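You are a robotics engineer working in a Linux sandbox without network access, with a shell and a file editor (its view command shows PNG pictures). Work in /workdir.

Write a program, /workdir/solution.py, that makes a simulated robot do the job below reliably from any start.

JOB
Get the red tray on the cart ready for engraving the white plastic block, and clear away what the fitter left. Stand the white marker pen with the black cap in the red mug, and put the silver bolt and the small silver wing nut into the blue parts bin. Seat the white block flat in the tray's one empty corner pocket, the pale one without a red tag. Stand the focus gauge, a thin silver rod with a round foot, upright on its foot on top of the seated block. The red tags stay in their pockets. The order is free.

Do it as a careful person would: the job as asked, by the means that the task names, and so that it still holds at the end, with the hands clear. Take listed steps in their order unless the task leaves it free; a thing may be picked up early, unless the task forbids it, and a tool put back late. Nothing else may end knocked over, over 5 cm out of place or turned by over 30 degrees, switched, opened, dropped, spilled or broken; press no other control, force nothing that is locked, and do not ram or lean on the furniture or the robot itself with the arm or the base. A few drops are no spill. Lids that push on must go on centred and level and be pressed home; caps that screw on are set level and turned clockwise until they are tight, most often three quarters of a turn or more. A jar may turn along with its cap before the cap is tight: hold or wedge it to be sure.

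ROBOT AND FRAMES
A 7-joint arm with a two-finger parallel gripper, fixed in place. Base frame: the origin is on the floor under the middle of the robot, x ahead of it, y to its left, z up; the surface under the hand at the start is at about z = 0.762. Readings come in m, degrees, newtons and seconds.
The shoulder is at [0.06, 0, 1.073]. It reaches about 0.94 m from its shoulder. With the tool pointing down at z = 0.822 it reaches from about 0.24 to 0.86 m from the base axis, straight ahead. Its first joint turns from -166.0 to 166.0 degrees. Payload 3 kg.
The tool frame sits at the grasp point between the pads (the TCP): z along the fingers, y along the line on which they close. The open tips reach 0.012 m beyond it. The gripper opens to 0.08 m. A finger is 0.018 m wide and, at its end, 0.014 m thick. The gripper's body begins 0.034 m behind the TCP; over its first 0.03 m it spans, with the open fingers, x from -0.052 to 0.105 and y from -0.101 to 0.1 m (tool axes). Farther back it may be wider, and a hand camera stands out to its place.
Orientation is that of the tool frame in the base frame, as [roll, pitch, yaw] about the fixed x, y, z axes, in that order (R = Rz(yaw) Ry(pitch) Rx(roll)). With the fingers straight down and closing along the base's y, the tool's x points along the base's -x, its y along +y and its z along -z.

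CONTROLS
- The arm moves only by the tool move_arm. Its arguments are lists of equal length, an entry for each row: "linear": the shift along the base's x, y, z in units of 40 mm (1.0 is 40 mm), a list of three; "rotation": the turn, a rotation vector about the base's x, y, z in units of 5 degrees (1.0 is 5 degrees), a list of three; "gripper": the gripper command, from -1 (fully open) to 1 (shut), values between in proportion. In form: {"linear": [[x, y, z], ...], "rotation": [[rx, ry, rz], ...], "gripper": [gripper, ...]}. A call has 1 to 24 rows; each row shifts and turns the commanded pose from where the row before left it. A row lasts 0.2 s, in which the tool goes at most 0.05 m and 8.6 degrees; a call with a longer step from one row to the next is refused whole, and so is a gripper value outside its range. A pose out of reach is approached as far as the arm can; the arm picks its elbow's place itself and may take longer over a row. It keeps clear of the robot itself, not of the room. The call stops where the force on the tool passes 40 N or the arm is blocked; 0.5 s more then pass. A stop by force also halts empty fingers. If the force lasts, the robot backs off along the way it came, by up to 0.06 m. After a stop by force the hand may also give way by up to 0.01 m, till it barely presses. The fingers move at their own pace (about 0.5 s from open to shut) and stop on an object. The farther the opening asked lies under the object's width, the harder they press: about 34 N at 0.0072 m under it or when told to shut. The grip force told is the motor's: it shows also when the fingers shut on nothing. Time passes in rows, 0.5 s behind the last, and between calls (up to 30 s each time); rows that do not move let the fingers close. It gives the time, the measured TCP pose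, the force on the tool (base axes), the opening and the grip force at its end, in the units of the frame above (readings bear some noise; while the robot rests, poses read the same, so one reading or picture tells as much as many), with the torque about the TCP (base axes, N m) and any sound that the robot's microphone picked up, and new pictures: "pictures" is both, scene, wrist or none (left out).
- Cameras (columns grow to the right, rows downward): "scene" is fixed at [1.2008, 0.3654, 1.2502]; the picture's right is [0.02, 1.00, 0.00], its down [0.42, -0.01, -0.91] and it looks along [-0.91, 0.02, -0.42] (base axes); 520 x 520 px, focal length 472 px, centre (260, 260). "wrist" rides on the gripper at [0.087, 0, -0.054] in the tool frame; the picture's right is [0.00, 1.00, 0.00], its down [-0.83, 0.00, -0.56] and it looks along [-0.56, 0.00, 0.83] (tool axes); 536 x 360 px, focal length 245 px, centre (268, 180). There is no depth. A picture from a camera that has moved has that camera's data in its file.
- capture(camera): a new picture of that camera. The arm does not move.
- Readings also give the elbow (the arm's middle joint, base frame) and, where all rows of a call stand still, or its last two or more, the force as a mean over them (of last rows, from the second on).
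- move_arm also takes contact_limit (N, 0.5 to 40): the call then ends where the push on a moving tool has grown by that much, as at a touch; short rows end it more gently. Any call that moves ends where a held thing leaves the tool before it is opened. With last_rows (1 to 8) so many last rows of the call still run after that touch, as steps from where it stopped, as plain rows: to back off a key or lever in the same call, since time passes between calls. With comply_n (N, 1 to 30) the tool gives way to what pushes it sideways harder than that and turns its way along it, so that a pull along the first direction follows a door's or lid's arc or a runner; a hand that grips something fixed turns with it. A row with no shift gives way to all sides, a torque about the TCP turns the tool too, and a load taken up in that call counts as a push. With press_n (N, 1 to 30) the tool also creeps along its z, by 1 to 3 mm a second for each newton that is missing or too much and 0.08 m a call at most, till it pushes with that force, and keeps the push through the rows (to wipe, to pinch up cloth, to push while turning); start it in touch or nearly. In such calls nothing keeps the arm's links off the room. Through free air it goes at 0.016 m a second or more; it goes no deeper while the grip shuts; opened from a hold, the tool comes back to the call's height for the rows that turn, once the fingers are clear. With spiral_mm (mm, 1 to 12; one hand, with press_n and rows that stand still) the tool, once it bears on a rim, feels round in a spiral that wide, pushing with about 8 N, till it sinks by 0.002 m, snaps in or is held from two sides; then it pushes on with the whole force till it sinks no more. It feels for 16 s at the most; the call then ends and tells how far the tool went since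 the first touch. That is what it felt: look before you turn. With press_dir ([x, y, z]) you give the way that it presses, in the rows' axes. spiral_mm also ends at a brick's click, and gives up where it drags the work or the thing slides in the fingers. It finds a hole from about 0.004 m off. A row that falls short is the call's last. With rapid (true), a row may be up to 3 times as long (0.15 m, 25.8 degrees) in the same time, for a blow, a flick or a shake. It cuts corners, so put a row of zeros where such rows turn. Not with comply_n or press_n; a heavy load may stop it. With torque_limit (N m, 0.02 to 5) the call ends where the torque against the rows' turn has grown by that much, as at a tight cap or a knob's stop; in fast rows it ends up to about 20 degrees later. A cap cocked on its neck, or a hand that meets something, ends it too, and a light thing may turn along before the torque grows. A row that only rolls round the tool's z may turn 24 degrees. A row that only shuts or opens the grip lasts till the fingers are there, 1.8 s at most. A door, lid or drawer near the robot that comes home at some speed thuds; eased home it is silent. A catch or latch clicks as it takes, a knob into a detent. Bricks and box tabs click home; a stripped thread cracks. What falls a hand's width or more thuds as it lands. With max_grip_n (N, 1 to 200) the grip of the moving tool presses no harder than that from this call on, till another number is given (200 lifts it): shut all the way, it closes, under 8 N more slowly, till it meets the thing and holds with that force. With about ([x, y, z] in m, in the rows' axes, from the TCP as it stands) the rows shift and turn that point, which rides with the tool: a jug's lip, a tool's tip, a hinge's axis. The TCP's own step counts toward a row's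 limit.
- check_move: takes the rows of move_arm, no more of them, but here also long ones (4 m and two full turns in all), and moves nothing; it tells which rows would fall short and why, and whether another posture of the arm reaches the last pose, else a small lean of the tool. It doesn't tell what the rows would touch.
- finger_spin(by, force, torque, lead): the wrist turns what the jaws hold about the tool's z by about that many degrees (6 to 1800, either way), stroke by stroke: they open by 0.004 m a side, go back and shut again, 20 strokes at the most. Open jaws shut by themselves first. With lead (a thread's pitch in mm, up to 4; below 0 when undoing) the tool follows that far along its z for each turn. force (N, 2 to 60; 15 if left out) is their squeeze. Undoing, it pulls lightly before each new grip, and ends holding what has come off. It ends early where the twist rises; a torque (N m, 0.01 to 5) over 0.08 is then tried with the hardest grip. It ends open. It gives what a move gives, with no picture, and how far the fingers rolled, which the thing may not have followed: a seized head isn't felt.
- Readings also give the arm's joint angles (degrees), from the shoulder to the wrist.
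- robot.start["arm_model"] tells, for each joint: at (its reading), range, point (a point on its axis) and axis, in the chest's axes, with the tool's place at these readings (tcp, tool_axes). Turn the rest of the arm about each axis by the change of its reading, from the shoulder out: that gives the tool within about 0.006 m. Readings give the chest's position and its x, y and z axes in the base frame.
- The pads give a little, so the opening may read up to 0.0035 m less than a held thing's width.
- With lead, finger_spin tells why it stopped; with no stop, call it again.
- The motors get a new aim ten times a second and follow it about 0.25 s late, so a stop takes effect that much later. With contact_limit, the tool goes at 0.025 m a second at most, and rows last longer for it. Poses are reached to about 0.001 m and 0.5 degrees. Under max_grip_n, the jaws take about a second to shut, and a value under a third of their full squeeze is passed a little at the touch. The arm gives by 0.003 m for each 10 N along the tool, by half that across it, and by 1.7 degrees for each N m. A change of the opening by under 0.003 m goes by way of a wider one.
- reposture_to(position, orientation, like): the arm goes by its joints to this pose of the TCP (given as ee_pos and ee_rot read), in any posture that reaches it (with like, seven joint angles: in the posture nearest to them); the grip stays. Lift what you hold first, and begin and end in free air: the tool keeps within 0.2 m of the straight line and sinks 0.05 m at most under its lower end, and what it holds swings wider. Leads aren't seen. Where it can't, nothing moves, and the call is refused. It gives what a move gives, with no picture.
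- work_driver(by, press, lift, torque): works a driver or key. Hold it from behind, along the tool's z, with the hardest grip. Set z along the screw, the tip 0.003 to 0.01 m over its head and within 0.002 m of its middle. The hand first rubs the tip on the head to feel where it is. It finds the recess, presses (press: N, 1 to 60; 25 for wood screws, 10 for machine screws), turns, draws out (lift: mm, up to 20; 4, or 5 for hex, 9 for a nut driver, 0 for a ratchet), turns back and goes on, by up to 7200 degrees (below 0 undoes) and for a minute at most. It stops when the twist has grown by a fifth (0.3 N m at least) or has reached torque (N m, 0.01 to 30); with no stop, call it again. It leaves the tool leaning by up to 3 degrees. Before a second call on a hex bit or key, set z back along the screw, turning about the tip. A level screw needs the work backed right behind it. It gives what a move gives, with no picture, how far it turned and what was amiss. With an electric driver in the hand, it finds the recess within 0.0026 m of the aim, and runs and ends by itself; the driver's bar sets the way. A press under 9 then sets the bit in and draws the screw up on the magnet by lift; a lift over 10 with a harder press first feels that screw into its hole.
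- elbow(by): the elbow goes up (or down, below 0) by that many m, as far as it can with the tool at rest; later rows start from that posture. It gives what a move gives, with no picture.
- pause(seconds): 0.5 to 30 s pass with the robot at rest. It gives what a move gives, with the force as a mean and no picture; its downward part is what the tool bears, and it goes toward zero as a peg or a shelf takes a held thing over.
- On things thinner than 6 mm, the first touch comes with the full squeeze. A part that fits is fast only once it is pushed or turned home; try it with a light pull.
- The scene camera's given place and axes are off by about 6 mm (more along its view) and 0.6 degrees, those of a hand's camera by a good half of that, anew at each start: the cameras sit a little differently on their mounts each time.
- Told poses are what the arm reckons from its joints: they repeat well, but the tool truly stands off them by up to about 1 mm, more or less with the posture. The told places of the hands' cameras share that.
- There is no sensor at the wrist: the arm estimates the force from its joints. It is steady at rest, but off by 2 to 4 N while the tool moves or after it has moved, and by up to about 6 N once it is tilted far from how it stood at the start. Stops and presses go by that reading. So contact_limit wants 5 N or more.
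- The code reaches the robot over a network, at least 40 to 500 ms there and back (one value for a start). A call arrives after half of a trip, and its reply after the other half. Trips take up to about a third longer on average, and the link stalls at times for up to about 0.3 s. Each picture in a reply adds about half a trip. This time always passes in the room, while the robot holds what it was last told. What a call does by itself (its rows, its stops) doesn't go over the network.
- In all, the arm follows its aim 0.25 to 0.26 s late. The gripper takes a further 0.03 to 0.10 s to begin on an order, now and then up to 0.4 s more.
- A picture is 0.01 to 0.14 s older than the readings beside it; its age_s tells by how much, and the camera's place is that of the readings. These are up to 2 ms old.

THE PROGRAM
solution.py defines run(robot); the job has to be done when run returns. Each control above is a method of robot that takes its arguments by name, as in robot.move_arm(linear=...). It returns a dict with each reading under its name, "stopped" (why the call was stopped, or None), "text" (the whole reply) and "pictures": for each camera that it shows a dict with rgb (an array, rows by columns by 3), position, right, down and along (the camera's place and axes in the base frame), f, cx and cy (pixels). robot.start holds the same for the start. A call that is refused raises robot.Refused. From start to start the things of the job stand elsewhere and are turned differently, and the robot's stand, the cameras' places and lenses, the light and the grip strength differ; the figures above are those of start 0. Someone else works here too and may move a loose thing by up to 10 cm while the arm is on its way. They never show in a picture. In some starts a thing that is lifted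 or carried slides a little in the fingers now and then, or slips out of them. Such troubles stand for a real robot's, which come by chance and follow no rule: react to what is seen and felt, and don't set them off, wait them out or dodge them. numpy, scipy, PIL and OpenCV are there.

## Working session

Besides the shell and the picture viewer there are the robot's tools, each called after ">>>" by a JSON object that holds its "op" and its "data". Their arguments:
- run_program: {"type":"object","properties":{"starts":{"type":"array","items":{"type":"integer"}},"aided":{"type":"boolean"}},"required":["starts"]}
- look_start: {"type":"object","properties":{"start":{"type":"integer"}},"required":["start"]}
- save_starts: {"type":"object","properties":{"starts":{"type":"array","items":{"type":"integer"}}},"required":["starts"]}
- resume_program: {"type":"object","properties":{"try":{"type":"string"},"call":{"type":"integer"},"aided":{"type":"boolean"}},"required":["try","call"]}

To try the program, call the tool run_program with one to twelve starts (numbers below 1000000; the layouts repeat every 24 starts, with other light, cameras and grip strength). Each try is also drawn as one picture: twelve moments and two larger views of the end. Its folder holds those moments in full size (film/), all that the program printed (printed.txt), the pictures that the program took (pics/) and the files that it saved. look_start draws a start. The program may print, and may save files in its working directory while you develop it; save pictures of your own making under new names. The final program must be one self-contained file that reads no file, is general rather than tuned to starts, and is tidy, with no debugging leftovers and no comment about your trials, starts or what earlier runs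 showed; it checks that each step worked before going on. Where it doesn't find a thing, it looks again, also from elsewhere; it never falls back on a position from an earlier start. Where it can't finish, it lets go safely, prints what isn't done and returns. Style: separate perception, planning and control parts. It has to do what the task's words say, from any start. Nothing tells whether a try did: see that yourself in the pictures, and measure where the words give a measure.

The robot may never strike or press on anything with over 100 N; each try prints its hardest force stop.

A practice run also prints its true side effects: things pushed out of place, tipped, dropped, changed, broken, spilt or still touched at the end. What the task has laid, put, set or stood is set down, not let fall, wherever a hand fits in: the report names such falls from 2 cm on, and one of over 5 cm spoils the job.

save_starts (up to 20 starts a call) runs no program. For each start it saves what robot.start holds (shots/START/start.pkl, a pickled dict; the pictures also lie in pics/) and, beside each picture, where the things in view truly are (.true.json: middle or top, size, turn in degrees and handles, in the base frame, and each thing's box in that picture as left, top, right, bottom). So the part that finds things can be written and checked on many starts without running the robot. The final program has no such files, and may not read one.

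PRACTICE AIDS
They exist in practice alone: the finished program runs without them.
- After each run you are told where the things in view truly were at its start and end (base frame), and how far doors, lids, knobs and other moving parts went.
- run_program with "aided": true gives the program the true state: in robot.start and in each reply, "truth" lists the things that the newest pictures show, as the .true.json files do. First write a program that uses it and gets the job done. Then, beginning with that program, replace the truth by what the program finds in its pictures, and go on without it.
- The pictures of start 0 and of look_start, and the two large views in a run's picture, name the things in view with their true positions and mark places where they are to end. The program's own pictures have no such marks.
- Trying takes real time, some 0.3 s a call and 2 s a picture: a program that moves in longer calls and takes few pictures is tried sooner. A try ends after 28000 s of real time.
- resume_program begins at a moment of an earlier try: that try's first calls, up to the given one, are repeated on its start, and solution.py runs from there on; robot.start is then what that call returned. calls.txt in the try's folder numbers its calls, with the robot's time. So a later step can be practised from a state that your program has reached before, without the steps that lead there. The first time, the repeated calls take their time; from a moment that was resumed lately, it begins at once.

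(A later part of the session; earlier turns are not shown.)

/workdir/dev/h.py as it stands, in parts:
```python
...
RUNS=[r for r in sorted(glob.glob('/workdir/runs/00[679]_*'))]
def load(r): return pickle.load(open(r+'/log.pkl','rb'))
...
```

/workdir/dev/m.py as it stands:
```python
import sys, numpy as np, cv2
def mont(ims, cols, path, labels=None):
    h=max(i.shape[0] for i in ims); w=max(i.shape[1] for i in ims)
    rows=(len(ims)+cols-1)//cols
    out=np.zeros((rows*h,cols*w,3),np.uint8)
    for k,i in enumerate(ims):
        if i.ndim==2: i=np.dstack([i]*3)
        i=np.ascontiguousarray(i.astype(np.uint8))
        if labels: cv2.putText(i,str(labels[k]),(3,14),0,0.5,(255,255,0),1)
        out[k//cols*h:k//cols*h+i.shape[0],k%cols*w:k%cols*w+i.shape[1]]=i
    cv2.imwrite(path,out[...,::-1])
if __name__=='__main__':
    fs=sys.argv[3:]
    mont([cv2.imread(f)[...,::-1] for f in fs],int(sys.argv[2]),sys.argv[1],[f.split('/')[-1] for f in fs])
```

```bash
cd /workdir/dev; cat job_truth.py; cat h.py; cat t_multi.py; cat t_cal.py
```

```text
import pickle
NAMES={'marker pen':'pen','red mug':'mug','bolt':'bolt','parts bin':'bin','wing nut':'nut','white plastic block':'block','focus gauge':'gauge','red tray corner pocket':'pocket'}
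def truth_things(lst):
    T={}
    for x in lst:
        n=NAMES.get(x['name'])
        if n is None: continue
        if n=='pocket': T[n]=Pose(x['top'],turn(Z,x['yaw'])); continue
        P=Pose((*x['centre'][:2],x['foot_top_z'][0]),turn(Z,x['yaw']))
        if n in('bolt','nut','pen','gauge') and x['tilt']>3: P.p[2]=0.769 if x['centre'][2]>0.7745 else 0.762
        if n=='mug': P=P@Pose((-0.0195,0,0))
        T[n]=P
    return T
CAMERA_IN_TOOL=Pose((0.087,0,-0.054),np.column_stack([[0,1,0],[-0.826,0,-0.5635],[-0.5635,0,0.826]]))
def viewpoint(target,R,distance):
    return Pose(target-R@CAMERA_IN_TOOL.apply((0,0,distance)),R)
class Job:
    def __init__(s,robot):
        s.robot=robot; s.arm=Arm(robot); s.kin=Kinematics(robot.start); s.things=truth_things(robot.start['truth']); s.plan=Planner(s.kin,s.things); s.log=[]
        for c in('scene','wrist'): s.record('start',c,robot.start['pictures'][c],robot.start['truth'])
        s.done=set()
    def record(s,tag,cam,pic,truth):
        l=s.arm.load
        s.log.append(dict(tag=tag,camera=cam,picture=pic,truth=truth,tool=(s.arm.pose.p,s.arm.pose.R),opening=s.arm.opening,load=l and (l.name,l.in_tool.p,l.in_tool.R,l.width)))
    def look(s,tag,cam='wrist'):
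        r0=s.arm._read(s.robot.pause(seconds=0.5)); r=s.robot.capture(camera=cam)
        s.record(tag,cam,r['pictures'][cam],r['truth'])
        for n,P in truth_things(r['truth']).items():
            raw=[x for x in r['truth'] if NAMES.get(x['name'])==n][0]
            if s.arm.load and n==s.arm.load.name:
                e=(s.arm.pose@s.arm.load.in_tool); mid=e.apply((0,0,{'pen':.009,'bolt':.0085,'nut':.0095,'block':.0075,'gauge':.036}[n]))
                
                if np.linalg.norm(np.array(raw['centre'])-mid)>0.003 or abs(raw['tilt']-np.degrees(np.arccos(min(1,e.R[2,2]))))>3: print('   inhand',tag,np.round((np.array(raw['centre'])-mid)@s.arm.pose.R*1000),raw['tilt'],round(np.degrees(np.arccos(min(1,e.R[2,2])))),s.arm.opening)
                continue
            if n in s.done: continue
            if n in s.things and P.distance(s.things[n])>0.004: print('   MOVED',n,tag,r0['clock'],s.things[n].p.round(3),round(heading(s.things[n].R[:,0])),raw['centre'],raw['yaw'],raw['tilt'],raw['size'])
            s.things[n]=P
    def travel(s,goal):
        a=s.arm; path=s.plan.route(a.pose,goal,a.joints[6],a.opening,a.load)
        if a.can_follow(path): a.follow(path)
        else:
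            print('   REPOSTURE',s.robot.check_move(**a._rows(path))['text'],a.joints)
            z=max(p.p[2] for p in path)+0.06
            a.follow([a.pose.raised(z-a.pose.p[2])]); g=goal.raised(z-goal.p[2]); a.reposture(g,np.degrees(s.kin.solve([g])[0][0])); a.follow([goal])
        j=a.joints; a.raise_elbow()
        
    def survey(s):
        tray=s.things['pocket']@Pose((-0.124,0.094,0)); az=s.kin.azimuth(tray.p)
        side=1 if s.kin.azimuth(s.arm.pose.p)>az else -1
        for d in(42,0,-42):
            s.travel(viewpoint(s.kin.point_at(az+side*d,0.5,CART_Z),hand_turn(az+side*d,25),0.43)); s.look('survey')
        aim=(tray.p+s.things['pocket'].p)/2
        for d in(-80,0,85,170):
            c=[viewpoint(aim-b*unit(aim*[1,1,0]),hand_turn(az+d,p),0.28) for b in(0,.04,.08) for p in(0,15,-10)]
            s.travel(s.plan.in_reach(c)[0]); s.look('calib')
    def places(s,load):
        T=s.things
        return {'pen':lambda:mug_options(load,T['mug']),'block':lambda:resting_options(load,T['pocket'],(0,180),0.006),'gauge':lambda:resting_options(load,T['block'].raised(.015),range(0,360,30),0.012)}.get(load.name,lambda:bin_options(load,T['bin']))()
    def ok(s,tool):
        a=s.arm; r=a.can_follow(s.plan.swing(a.pose,tool.raised(0.14),a.joints[6])+[tool])
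        if not r: print('x',end='')
        return r
    def top(s,p,tag,dist=0.3):
        az=s.kin.azimuth(p); tw=split_turn(s.arm.pose.R)[1]
        c=[viewpoint(p-b*unit(p*[1,1,0]),hand_turn(y,pi),dist) for b in(0,.05,.1) for y in(tw,az,az+180) for pi in(25,15)]
        s.travel(s.plan.in_reach(c)[0]); s.look(tag)
    def choose(s,n):
        T=s.things; th=T[n]
        for g in s.plan.ranked(grasp_options(n,th,th.p[2]),n,th.p[2],s.arm.pose,0.12):
            load=Load(n,Pose(g.tool.p,turn(Z,-g.skew)@g.tool.R).inverse()@th,g.width)
            if not s.ok(g.tool): continue
            T.pop(n); p=next((p for p in s.plan.ranked(s.places(load),n,0.769,g.tool,0.15) if s.ok(p.tool)),None); T[n]=th
            if p: return g,load
        raise Trouble('no grasp '+n)
    def pick(s,n):
        a=s.arm
        for k in range(5):
            g,load=s.choose(n); before=s.things[n]
            a.set_opening(g.opening)
            s.travel(g.tool.raised(0.14)); s.look('high '+n)
            if s.things[n].distance(before)>0.004: continue
            a.follow([g.tool.raised(0.05)]); s.look('low '+n)
            if s.things[n].distance(before)>0.004: continue
            a.follow([g.tool.raised(0.03)]); t=a.follow([g.tool],a.SLOW,feel=True)
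            a.set_opening(0); print(n,a.opening,t or '',end='; ')
            if abs(a.opening-g.width)<0.006:
                load.in_tool=a.pose.inverse()@g.tool@load.in_tool; load.width=a.opening; a.load=load; s.things.pop(n)
                a.follow([a.pose.raised(0.05)],0.02); s.look('lifted '+n); return
            a.set_opening(g.opening); a.follow([a.pose.raised(0.1)]); s.look('missed')
        raise Trouble('no pick')
    def place(s,n):
        a=s.arm; tgt={'pen':'mug','block':'pocket','gauge':'block'}.get(n,'bin'); hov={'mug':0.125,'bin':0.17,'pocket':0.06,'block':0.05}[tgt]
        for k in range(4):
            p=next((p for p in s.plan.ranked(s.places(a.load),n,0.769,a.pose,hov) if s.ok(p.tool)),None); before=s.things[tgt]
            if p is None: raise Trouble('no place')
            h=p.tool.raised(hov)
            if n=='pen': h=Pose(h.p-0.06*unit(h.R[:,2]*[1,1,0]),h.R)
            s.travel(h); s.look('over '+n)
            if s.things[tgt].distance(before)<0.004: break
        a.follow([p.tool.raised(hov),p.tool.raised(0.02 if tgt!='bin' else 0.05)],0.02); s.look('near '+n)
        t=a.follow([p.tool.raised(-0.004 if tgt!='bin' else 0)],0.004 if tgt!='bin' else a.SLOW,feel=True)
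        load=a.load
        s.done.add(n); 
        if tgt in('pocket','block'): s.things[n]=p.tool@load.in_tool; s.done.discard(n)
        a.set_opening(p.opening); a.follow([a.pose.raised(0.03),a.pose.raised(hov+.02)],0.02); s.look('after '+n); s.top(s.things[tgt].p,'verify '+n,0.34 if tgt in('bin','mug') else 0.26)
    def run(s):
        s.survey()
        for n in('bolt','nut','pen','block','gauge'):
            for k in range(4):
                try:
                    s.pick(n); s.place(n); break
                except Lost as e:
                    print('   LOST',n,s.arm.pose.p.round(2),s.log[-1]['tag']); s.arm.set_opening(0.06); s.look('lost'); s.top(s.arm.pose.p*[1,1,0]+[0,0,CART_Z],'lost top',0.36)
                    if n not in s.things: break
        s.look('end','scene')
def run(robot):
    j=Job(robot)
    try: j.run()
    except Trouble as e: print('TROUBLE',e)
    finally: pickle.dump(j.log,open('log.pkl','wb'))
import sys,glob,pickle,time,os
sys.path.insert(0,'/workdir/dev')
from m import mont
for _f in sorted(glob.glob('/workdir/dev/src/[0-3]*.py')): exec(compile(open(_f).read(),_f,'exec'))
cv2.setNumThreads(1)
np.set_printoptions(suppress=True,linewidth=200)
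NAMES={'marker pen':'pen','red mug':'mug','bolt':'bolt','parts bin':'bin','wing nut':'nut','white plastic block':'block','focus gauge':'gauge','red tray corner pocket':'pocket'}
MID=dict(bin=(0,0,.0625),mug=(.0195,0,.0485),block=(0,0,0),gauge=(0,0,.036),pen=(0,0,0),bolt=(0,0,.0015),nut=(0,0,.0095),tray=(0,0,0.0035))
def truths(lst): return {NAMES[x['name']]:x for x in lst if x['name'] in NAMES}
def true_pose(n,x):
    R=turn(Z,x['yaw'])@RESTS[n][0].R
    return Pose(np.array(x['centre'])-R@MID[n],R)
def true_tray(t): return Pose(t['top'],turn(Z,t['yaw']))@Pose((-0.124,0.094,-0.004))
def draw(img,view,shape,pose,k=1,col=(0,255,0)):
    q=view.pose.inverse()@pose; P,N,F=(a[0] for a in trace(shape.edges,q.R[None],q.p[None])); u=view.pixels(P)
    for a,f in zip(u,F):
        if f and abs(a)<3000: cv2.circle(img,(int(round((a.real+.5)*k-.5)),int(round((a.imag+.5)*k-.5))),1,col,-1)
    return img
def crop(view,shape,pose,size=260,more=()):
    q=view.pose.inverse()@pose; P,N,F=(a[0] for a in trace(shape.edges,q.R[None],q.p[None])); u=view.pixels(P)
    c=complex((u.real.min()+u.real.max())/2,(u.imag.min()+u.imag.max())/2); h=min(max(np.ptp(u.real),np.ptp(u.imag))*.65+6,260); k=size/(2*h)
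    A=np.array([[k,0,size/2-k*c.real],[0,k,size/2-k*c.imag]]); im=cv2.warpAffine(view.rgb,A,(size,size),flags=cv2.INTER_CUBIC)
    for sh,po,col in((shape,pose,(0,255,0)),)+tuple(more):
        q=view.pose.inverse()@po; P,N,F=(a[0] for a in trace(sh.edges,q.R[None],q.p[None])); u=view.pixels(P)
        for a in u[F>0]:
            a=(a-c)*k+size/2*(1+1j)
            if abs(a)<3000: cv2.circle(im,(int(round(a.real)),int(round(a.imag))),1,col,-1)
    return im
def covers(e):
    tool=Pose(*e['tool']); return [tool.apply(b.surface(1))for b in finger_solids(e['opening'])]+[tool.apply(Box((0,s*(e['opening']/2+.02),-.04),(.03,.035,.02)).surface(1)) for s in(-1,1)]
RUNS=[r for r in sorted(glob.glob('/workdir/runs/00[679]_*'))]
def load(r): return pickle.load(open(r+'/log.pkl','rb'))
def setup(r):
    m,t,c=pickle.load(open('/workdir/dev/cal.pkl','rb'))[r]; m=Pose(*m); tray=Pose(*t)
    def floor(p):
        l=tray.local(np.column_stack([p[:,:2],np.zeros(len(p))])); return CART_Z+TRAY_SIZE[2]*(abs(l[:,:2])<np.array(TRAY_SIZE[:2])/2).all(1)
    return m,tray,floor
from h import *
for a in sys.argv[3:]: exec(a)
n=sys.argv[1]; tags=sys.argv[2].split(','); rows=[]; ims=[]; lab=[]
for r in RUNS:
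    L=load(r); m,tray,floor=setup(r); V=[]; T={}
    for e in L[:9]: T.update(truths(e['truth']))
    P=true_pose(n,T[n])
    for e in L:
        if e['tag'] in('lost','lifted '+n): break
        if e['camera']=='wrist' and any(e['tag']==t or e['tag']==t+' '+n for t in tags):
            v=View(e['picture'],m,covers(e)); v.tray=tray; V.append(v)
    if not V or max(v.sees(P.apply(SHAPES[n].edges[:,0])).mean() for v in V)<.5: continue
    c,rad=(tray.p,.24) if n in('bolt','nut','pen') else (P.p+[.013,.031,0],.3)
    t=time.time(); S=search(n,V,c,rad,floor,RESTS[n]); t=time.time()-t
    tol={'bin':.015,'mug':.01}.get(n,.006)
    def dyaw(s):
        dy=wrap(heading(s.pose.R[:,0])-heading(P.R[:,0])); return wrap(2*dy)/2 if n in('block','nut') else dy
    err=lambda s:np.linalg.norm((s.pose.p-P.p))
    ok=lambda s:err(s)<tol and abs(dyaw(s))<25 and s.pose.R[2,2]>.9
    good=[s for s in S if ok(s)]; near=[s for s in S if not ok(s) and err(s)<.035]; bad=[s for s in S if err(s)>=.035]
    g,nr,b=(x[0] if x else Sighting(P,0) for x in(good,near,bad))
    rows.append((g.score,nr.score,b.score,err(g)*1000,abs(dyaw(g)),t,not(S and ok(S[0])),*(P.local(g.pose.p)*1000)[:2]))
    o=max((nr,b),key=lambda s:s.score); v=max(V,key=lambda v:v.sees(o.pose.apply(SHAPES[n].edges[:,0])).mean()/v.pose.distance(o.pose))
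    ims.append(crop(v,SHAPES[n],o.pose,200)); lab.append(f"{r.split('start')[1]} {g.score:.2f} {nr.score:.2f} {b.score:.2f}")
R=np.array(rows); q=lambda a:np.quantile(a,[0,.1,.5,.9,1]).round(2)
print(n,sys.argv[3:],len(R),'wrong',int(R[:,6].sum()),'good',q(R[:,0])[:3],'near/good',q(R[:,1]/(R[:,0]+.01))[2:],'bad',q(R[:,2])[2:],'err',q(R[:,3])[2::2],'yaw',q(R[:,4])[2::2],'bias',np.median(R[:,7:],0).round(1),'t',R[:,5].mean().round(1))
o=list(np.argsort(R[:,0]-R[:,1:3].max(1))[:8])
mont([ims[k] for k in o],8,f'/workdir/dev/w_{n}.png',[lab[k] for k in o])
from h import *
out={}
for r in RUNS:
    L=load(r); T={}
    for e in L[:9]: T.update(truths(e['truth']))
    tt=true_tray(T['pocket']); t=time.time()
    V=[View(e['picture'],covers=covers(e)) for e in L if e['tag'] in('survey','calib')]
    S=search('tray',V[3:],tt.p+[.03,-.02,0],0.12,lambda p:np.full(len(p),CART_Z),RESTS['tray'])
    tray=S[0].pose
    m,tray=calibrate(V,tray,None)
    for v in V: v.pose=v.told@m
    cs=[(x,y) for x in(-.124,.124) for y in(-.094,.094)]
    pal=[]
    for c in cs:
        P=tray.apply([(c[0]+i*.012,c[1]+j*.012,.004) for i in range(-2,3) for j in(-1,0,1)])
        pal.append(np.concatenate([v.colours[...,PALE].take(v.index(v.pose.local(P)))[v.sees(P)] for v in V]).mean())
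    c=cs[int(np.argmax(pal))]
    m,tray=calibrate(V,tray,c)
    for v in V: v.pose=v.told@m
    pk=tray.apply((*c,.004))
    res=[]
    for v in V:
        q=v.pose.inverse()@tray; sh=tray_shape(c); px,n,hit=v.find_edges(sh,q,1.5); u=v.pixels(trace(sh.edges,q.R[None],q.p[None])[0][0])
        res.append(((u-px)*n.conj()).real[hit])
    res=np.concatenate(res)
    print(r[-11:],np.round([x.score for x in S],2),np.round(pal,2),((pk-T['pocket']['top'])*1000).round(1),(m.p*1000).round(1),Rotation.from_matrix(m.R).as_rotvec(degrees=True).round(2),len(res),np.median(abs(res)).round(2),round(time.time()-t,1))
    out[r]=((m.p,m.R),(tray.p,tray.R),c)
pickle.dump(out,open('cal.pkl','wb'))
```

```bash
cd /workdir/dev; cat m.py; ls /workdir/runs; export OMP_NUM_THREADS=1; cat > v.py <<'E'
from h import *
r=RUNS[int(sys.argv[1])]; L=load(r); print(r,[(i,e['tag']) for i,e in enumerate(L)])
idx=[int(a) for a in sys.argv[2].split(',')]
mont([cv2.resize(np.ascontiguousarray(L[i]['picture']['rgb']),(536,360)) for i in idx],3,'/workdir/dev/a.png',[L[i]['tag'] for i in idx])
E
python v.py 6 0,2,3,4,5,6,9,10,11
```

```text
import sys, numpy as np, cv2
def mont(ims, cols, path, labels=None):
    h=max(i.shape[0] for i in ims); w=max(i.shape[1] for i in ims)
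    rows=(len(ims)+cols-1)//cols
    out=np.zeros((rows*h,cols*w,3),np.uint8)
    for k,i in enumerate(ims):
        if i.ndim==2: i=np.dstack([i]*3)
        i=np.ascontiguousarray(i.astype(np.uint8))
        if labels: cv2.putText(i,str(labels[k]),(3,14),0,0.5,(255,255,0),1)
        out[k//cols*h:k//cols*h+i.shape[0],k%cols*w:k%cols*w+i.shape[1]]=i
    cv2.imwrite(path,out[...,::-1])
if __name__=='__main__':
    fs=sys.argv[3:]
    mont([cv2.imread(f)[...,::-1] for f in fs],int(sys.argv[2]),sys.argv[1],[f.split('/')[-1] for f in fs])
003_start0
004_start0
005_start0
006_start0
006_start23
007_start1
007_start2
007_start3
007_start4
007_start5
007_start6
009_start10
009_start11
009_start12
009_start13
009_start14
009_start7
009_start8
009_start9
/workdir/runs/007_start5 [(0, 'start'), (1, 'start'), (2, 'survey'), (3, 'survey'), (4, 'survey'), (5, 'calib'), (6, 'calib'), (7, 'calib'), (8, 'calib'), (9, 'high bolt'), (10, 'low bolt'), (11, 'lifted bolt'), (12, 'over bolt'), (13, 'near bolt'), (14, 'after bolt'), (15, 'high nut'), (16, 'low nut'), (17, 'lifted nut'), (18, 'over nut'), (19, 'near nut'), (20, 'after nut'), (21, 'high pen'), (22, 'low pen'), (23, 'lost'), (24, 'lost'), (25, 'high pen'), (26, 'low pen'), (27, 'lost'), (28, 'lost'), (29, 'high pen'), (30, 'low pen'), (31, 'lost'), (32, 'lost'), (33, 'high block'), (34, 'low block'), (35, 'lifted block'), (36, 'lost'), (37, 'lost'), (38, 'high block'), (39, 'low block'), (40, 'lifted block'), (41, 'over block'), (42, 'near block'), (43, 'after block'), (44, 'high gauge'), (45, 'low gauge'), (46, 'lifted gauge'), (47, 'over gauge'), (48, 'near gauge'), (49, 'after gauge'), (50, 'end')]
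```

View /workdir/dev/a.png

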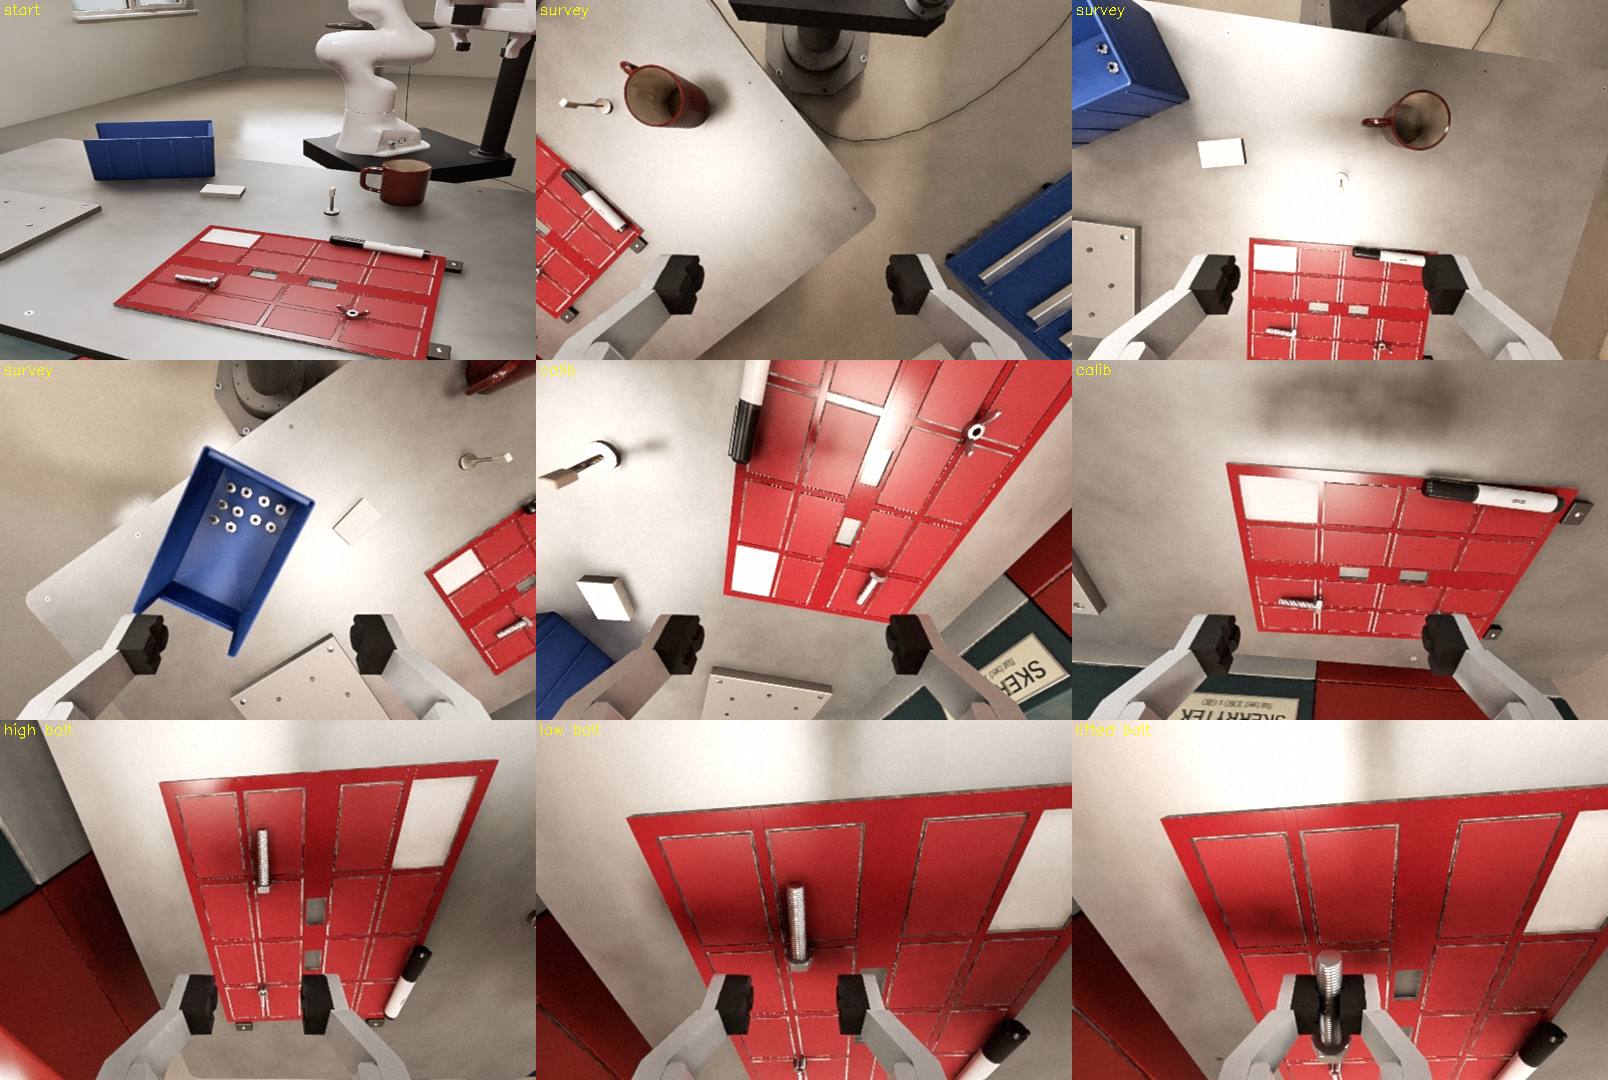

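```bash
cd /workdir/dev; export OMP_NUM_THREADS=1; cat > v2.py <<'E'
from h import *
r=RUNS[int(sys.argv[1])]; L=load(r); tags=sys.argv[2].split(',')
E=[[e for e in L if e['tag']==t][-1] for t in tags]
mont([cv2.resize(np.ascontiguousarray(e['picture']['rgb']),(536,360)) for e in E],3,'/workdir/dev/a.png',[e['tag'] for e in E])
E
python v2.py 10 "near nut,verify nut,over pen,near pen,verify pen,over block,near block,verify block,over gauge,near gauge,after gauge,verify gauge"
```

```text
(no output)
```

View /workdir/dev/a.png

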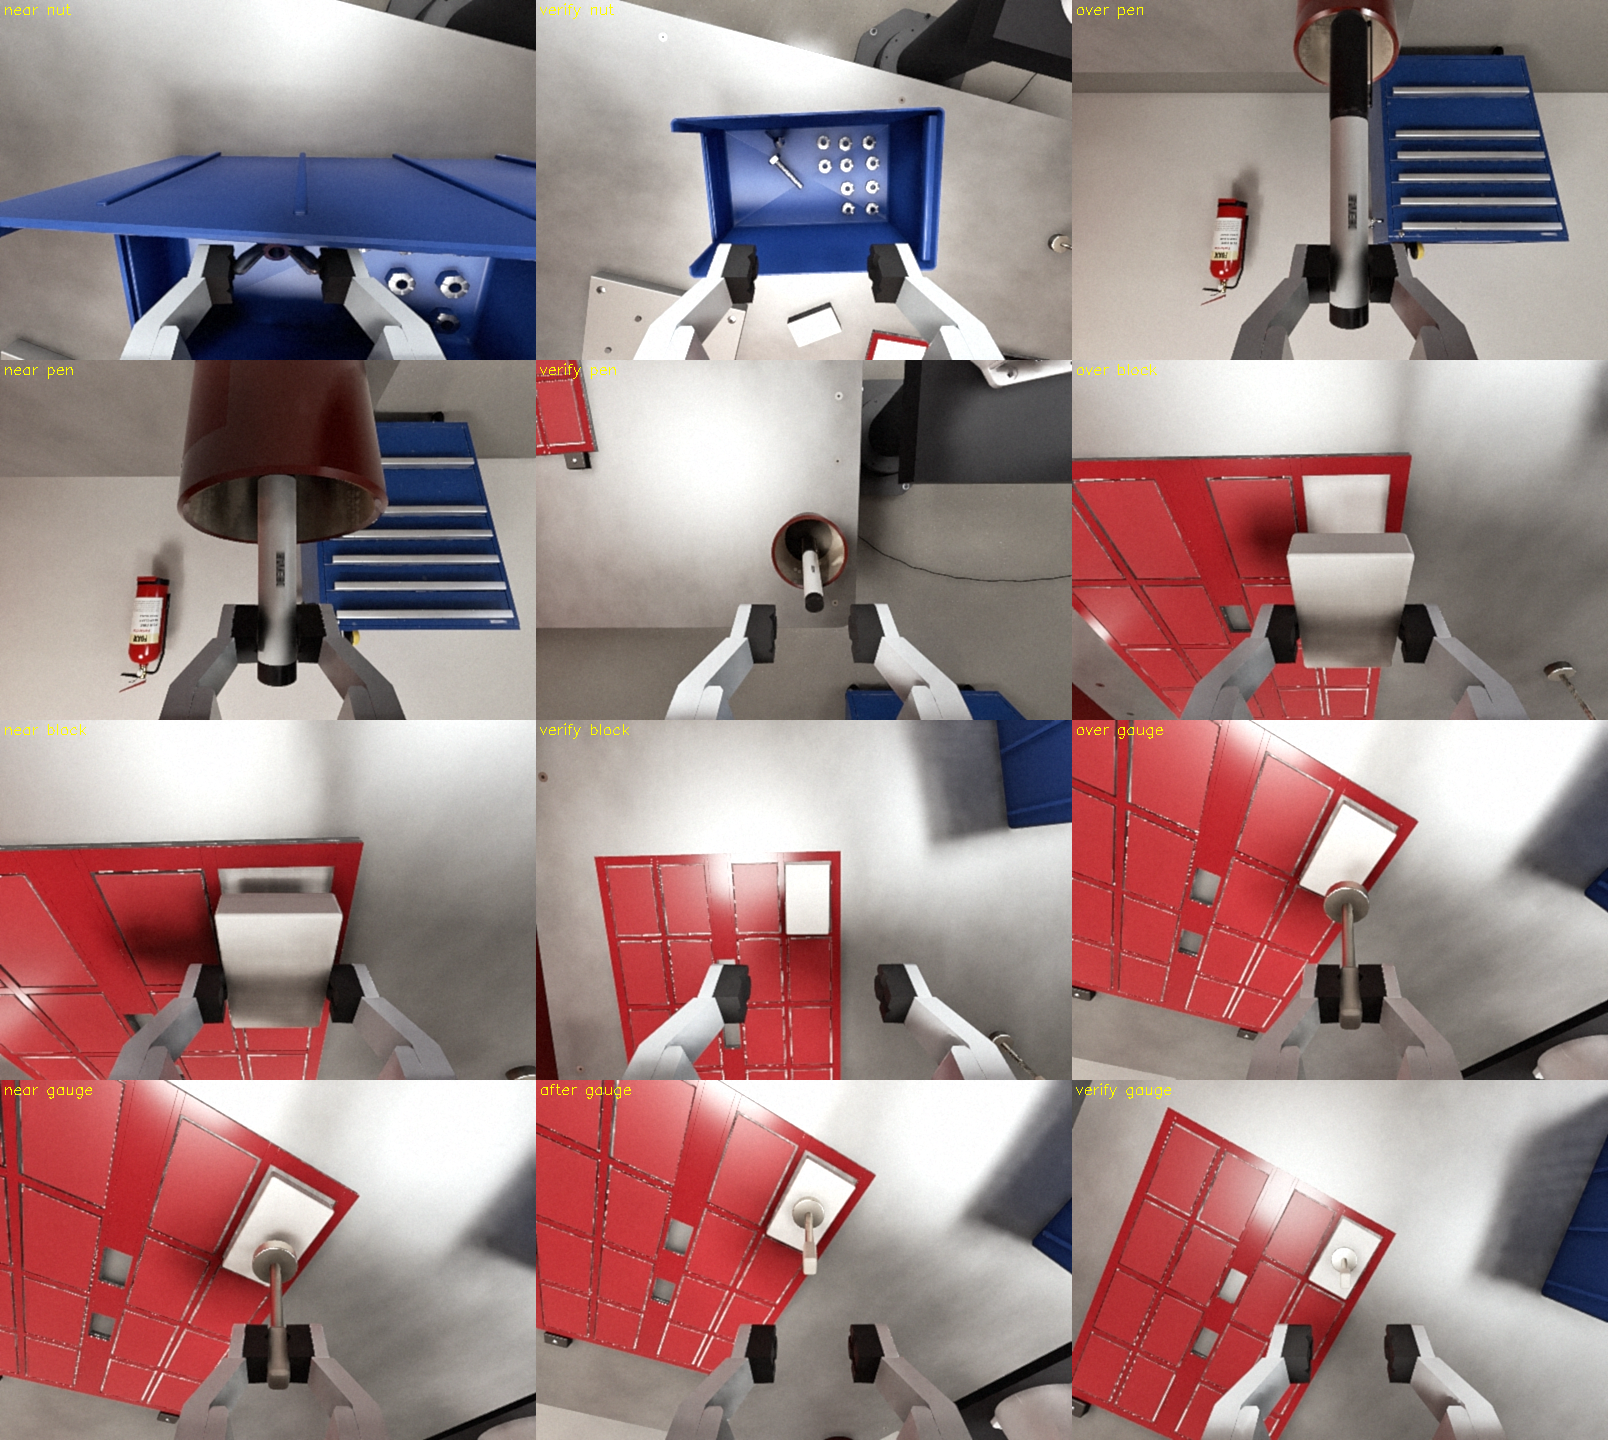

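```bash
cd /workdir; ls runs/009_start9 runs/009_start9/film shots | head -70; python dev/m.py dev/a.png 3 shots/0/pics/000_scene.png shots/5/pics/000_scene.png shots/9/pics/000_scene.png $(ls runs/009_start9/film/* | sed -n '2p;6p;12p')
```

```text
runs/009_start9:
calls.txt
film
film.png
log.pkl
pics
printed.txt
solution.py

runs/009_start9/film:
00_0s.png
01_21s.png
02_50s.png
03_66s.png
04_92s.png
05_113s.png
06_144s.png
07_171s.png
08_213s.png
09_251s.png
10_312s.png
11_354s.png

shots:
0
1
10
11
12
13
14
15
16
17
18
19
2
20
21
22
23
3
4
5
6
7
8
9
```

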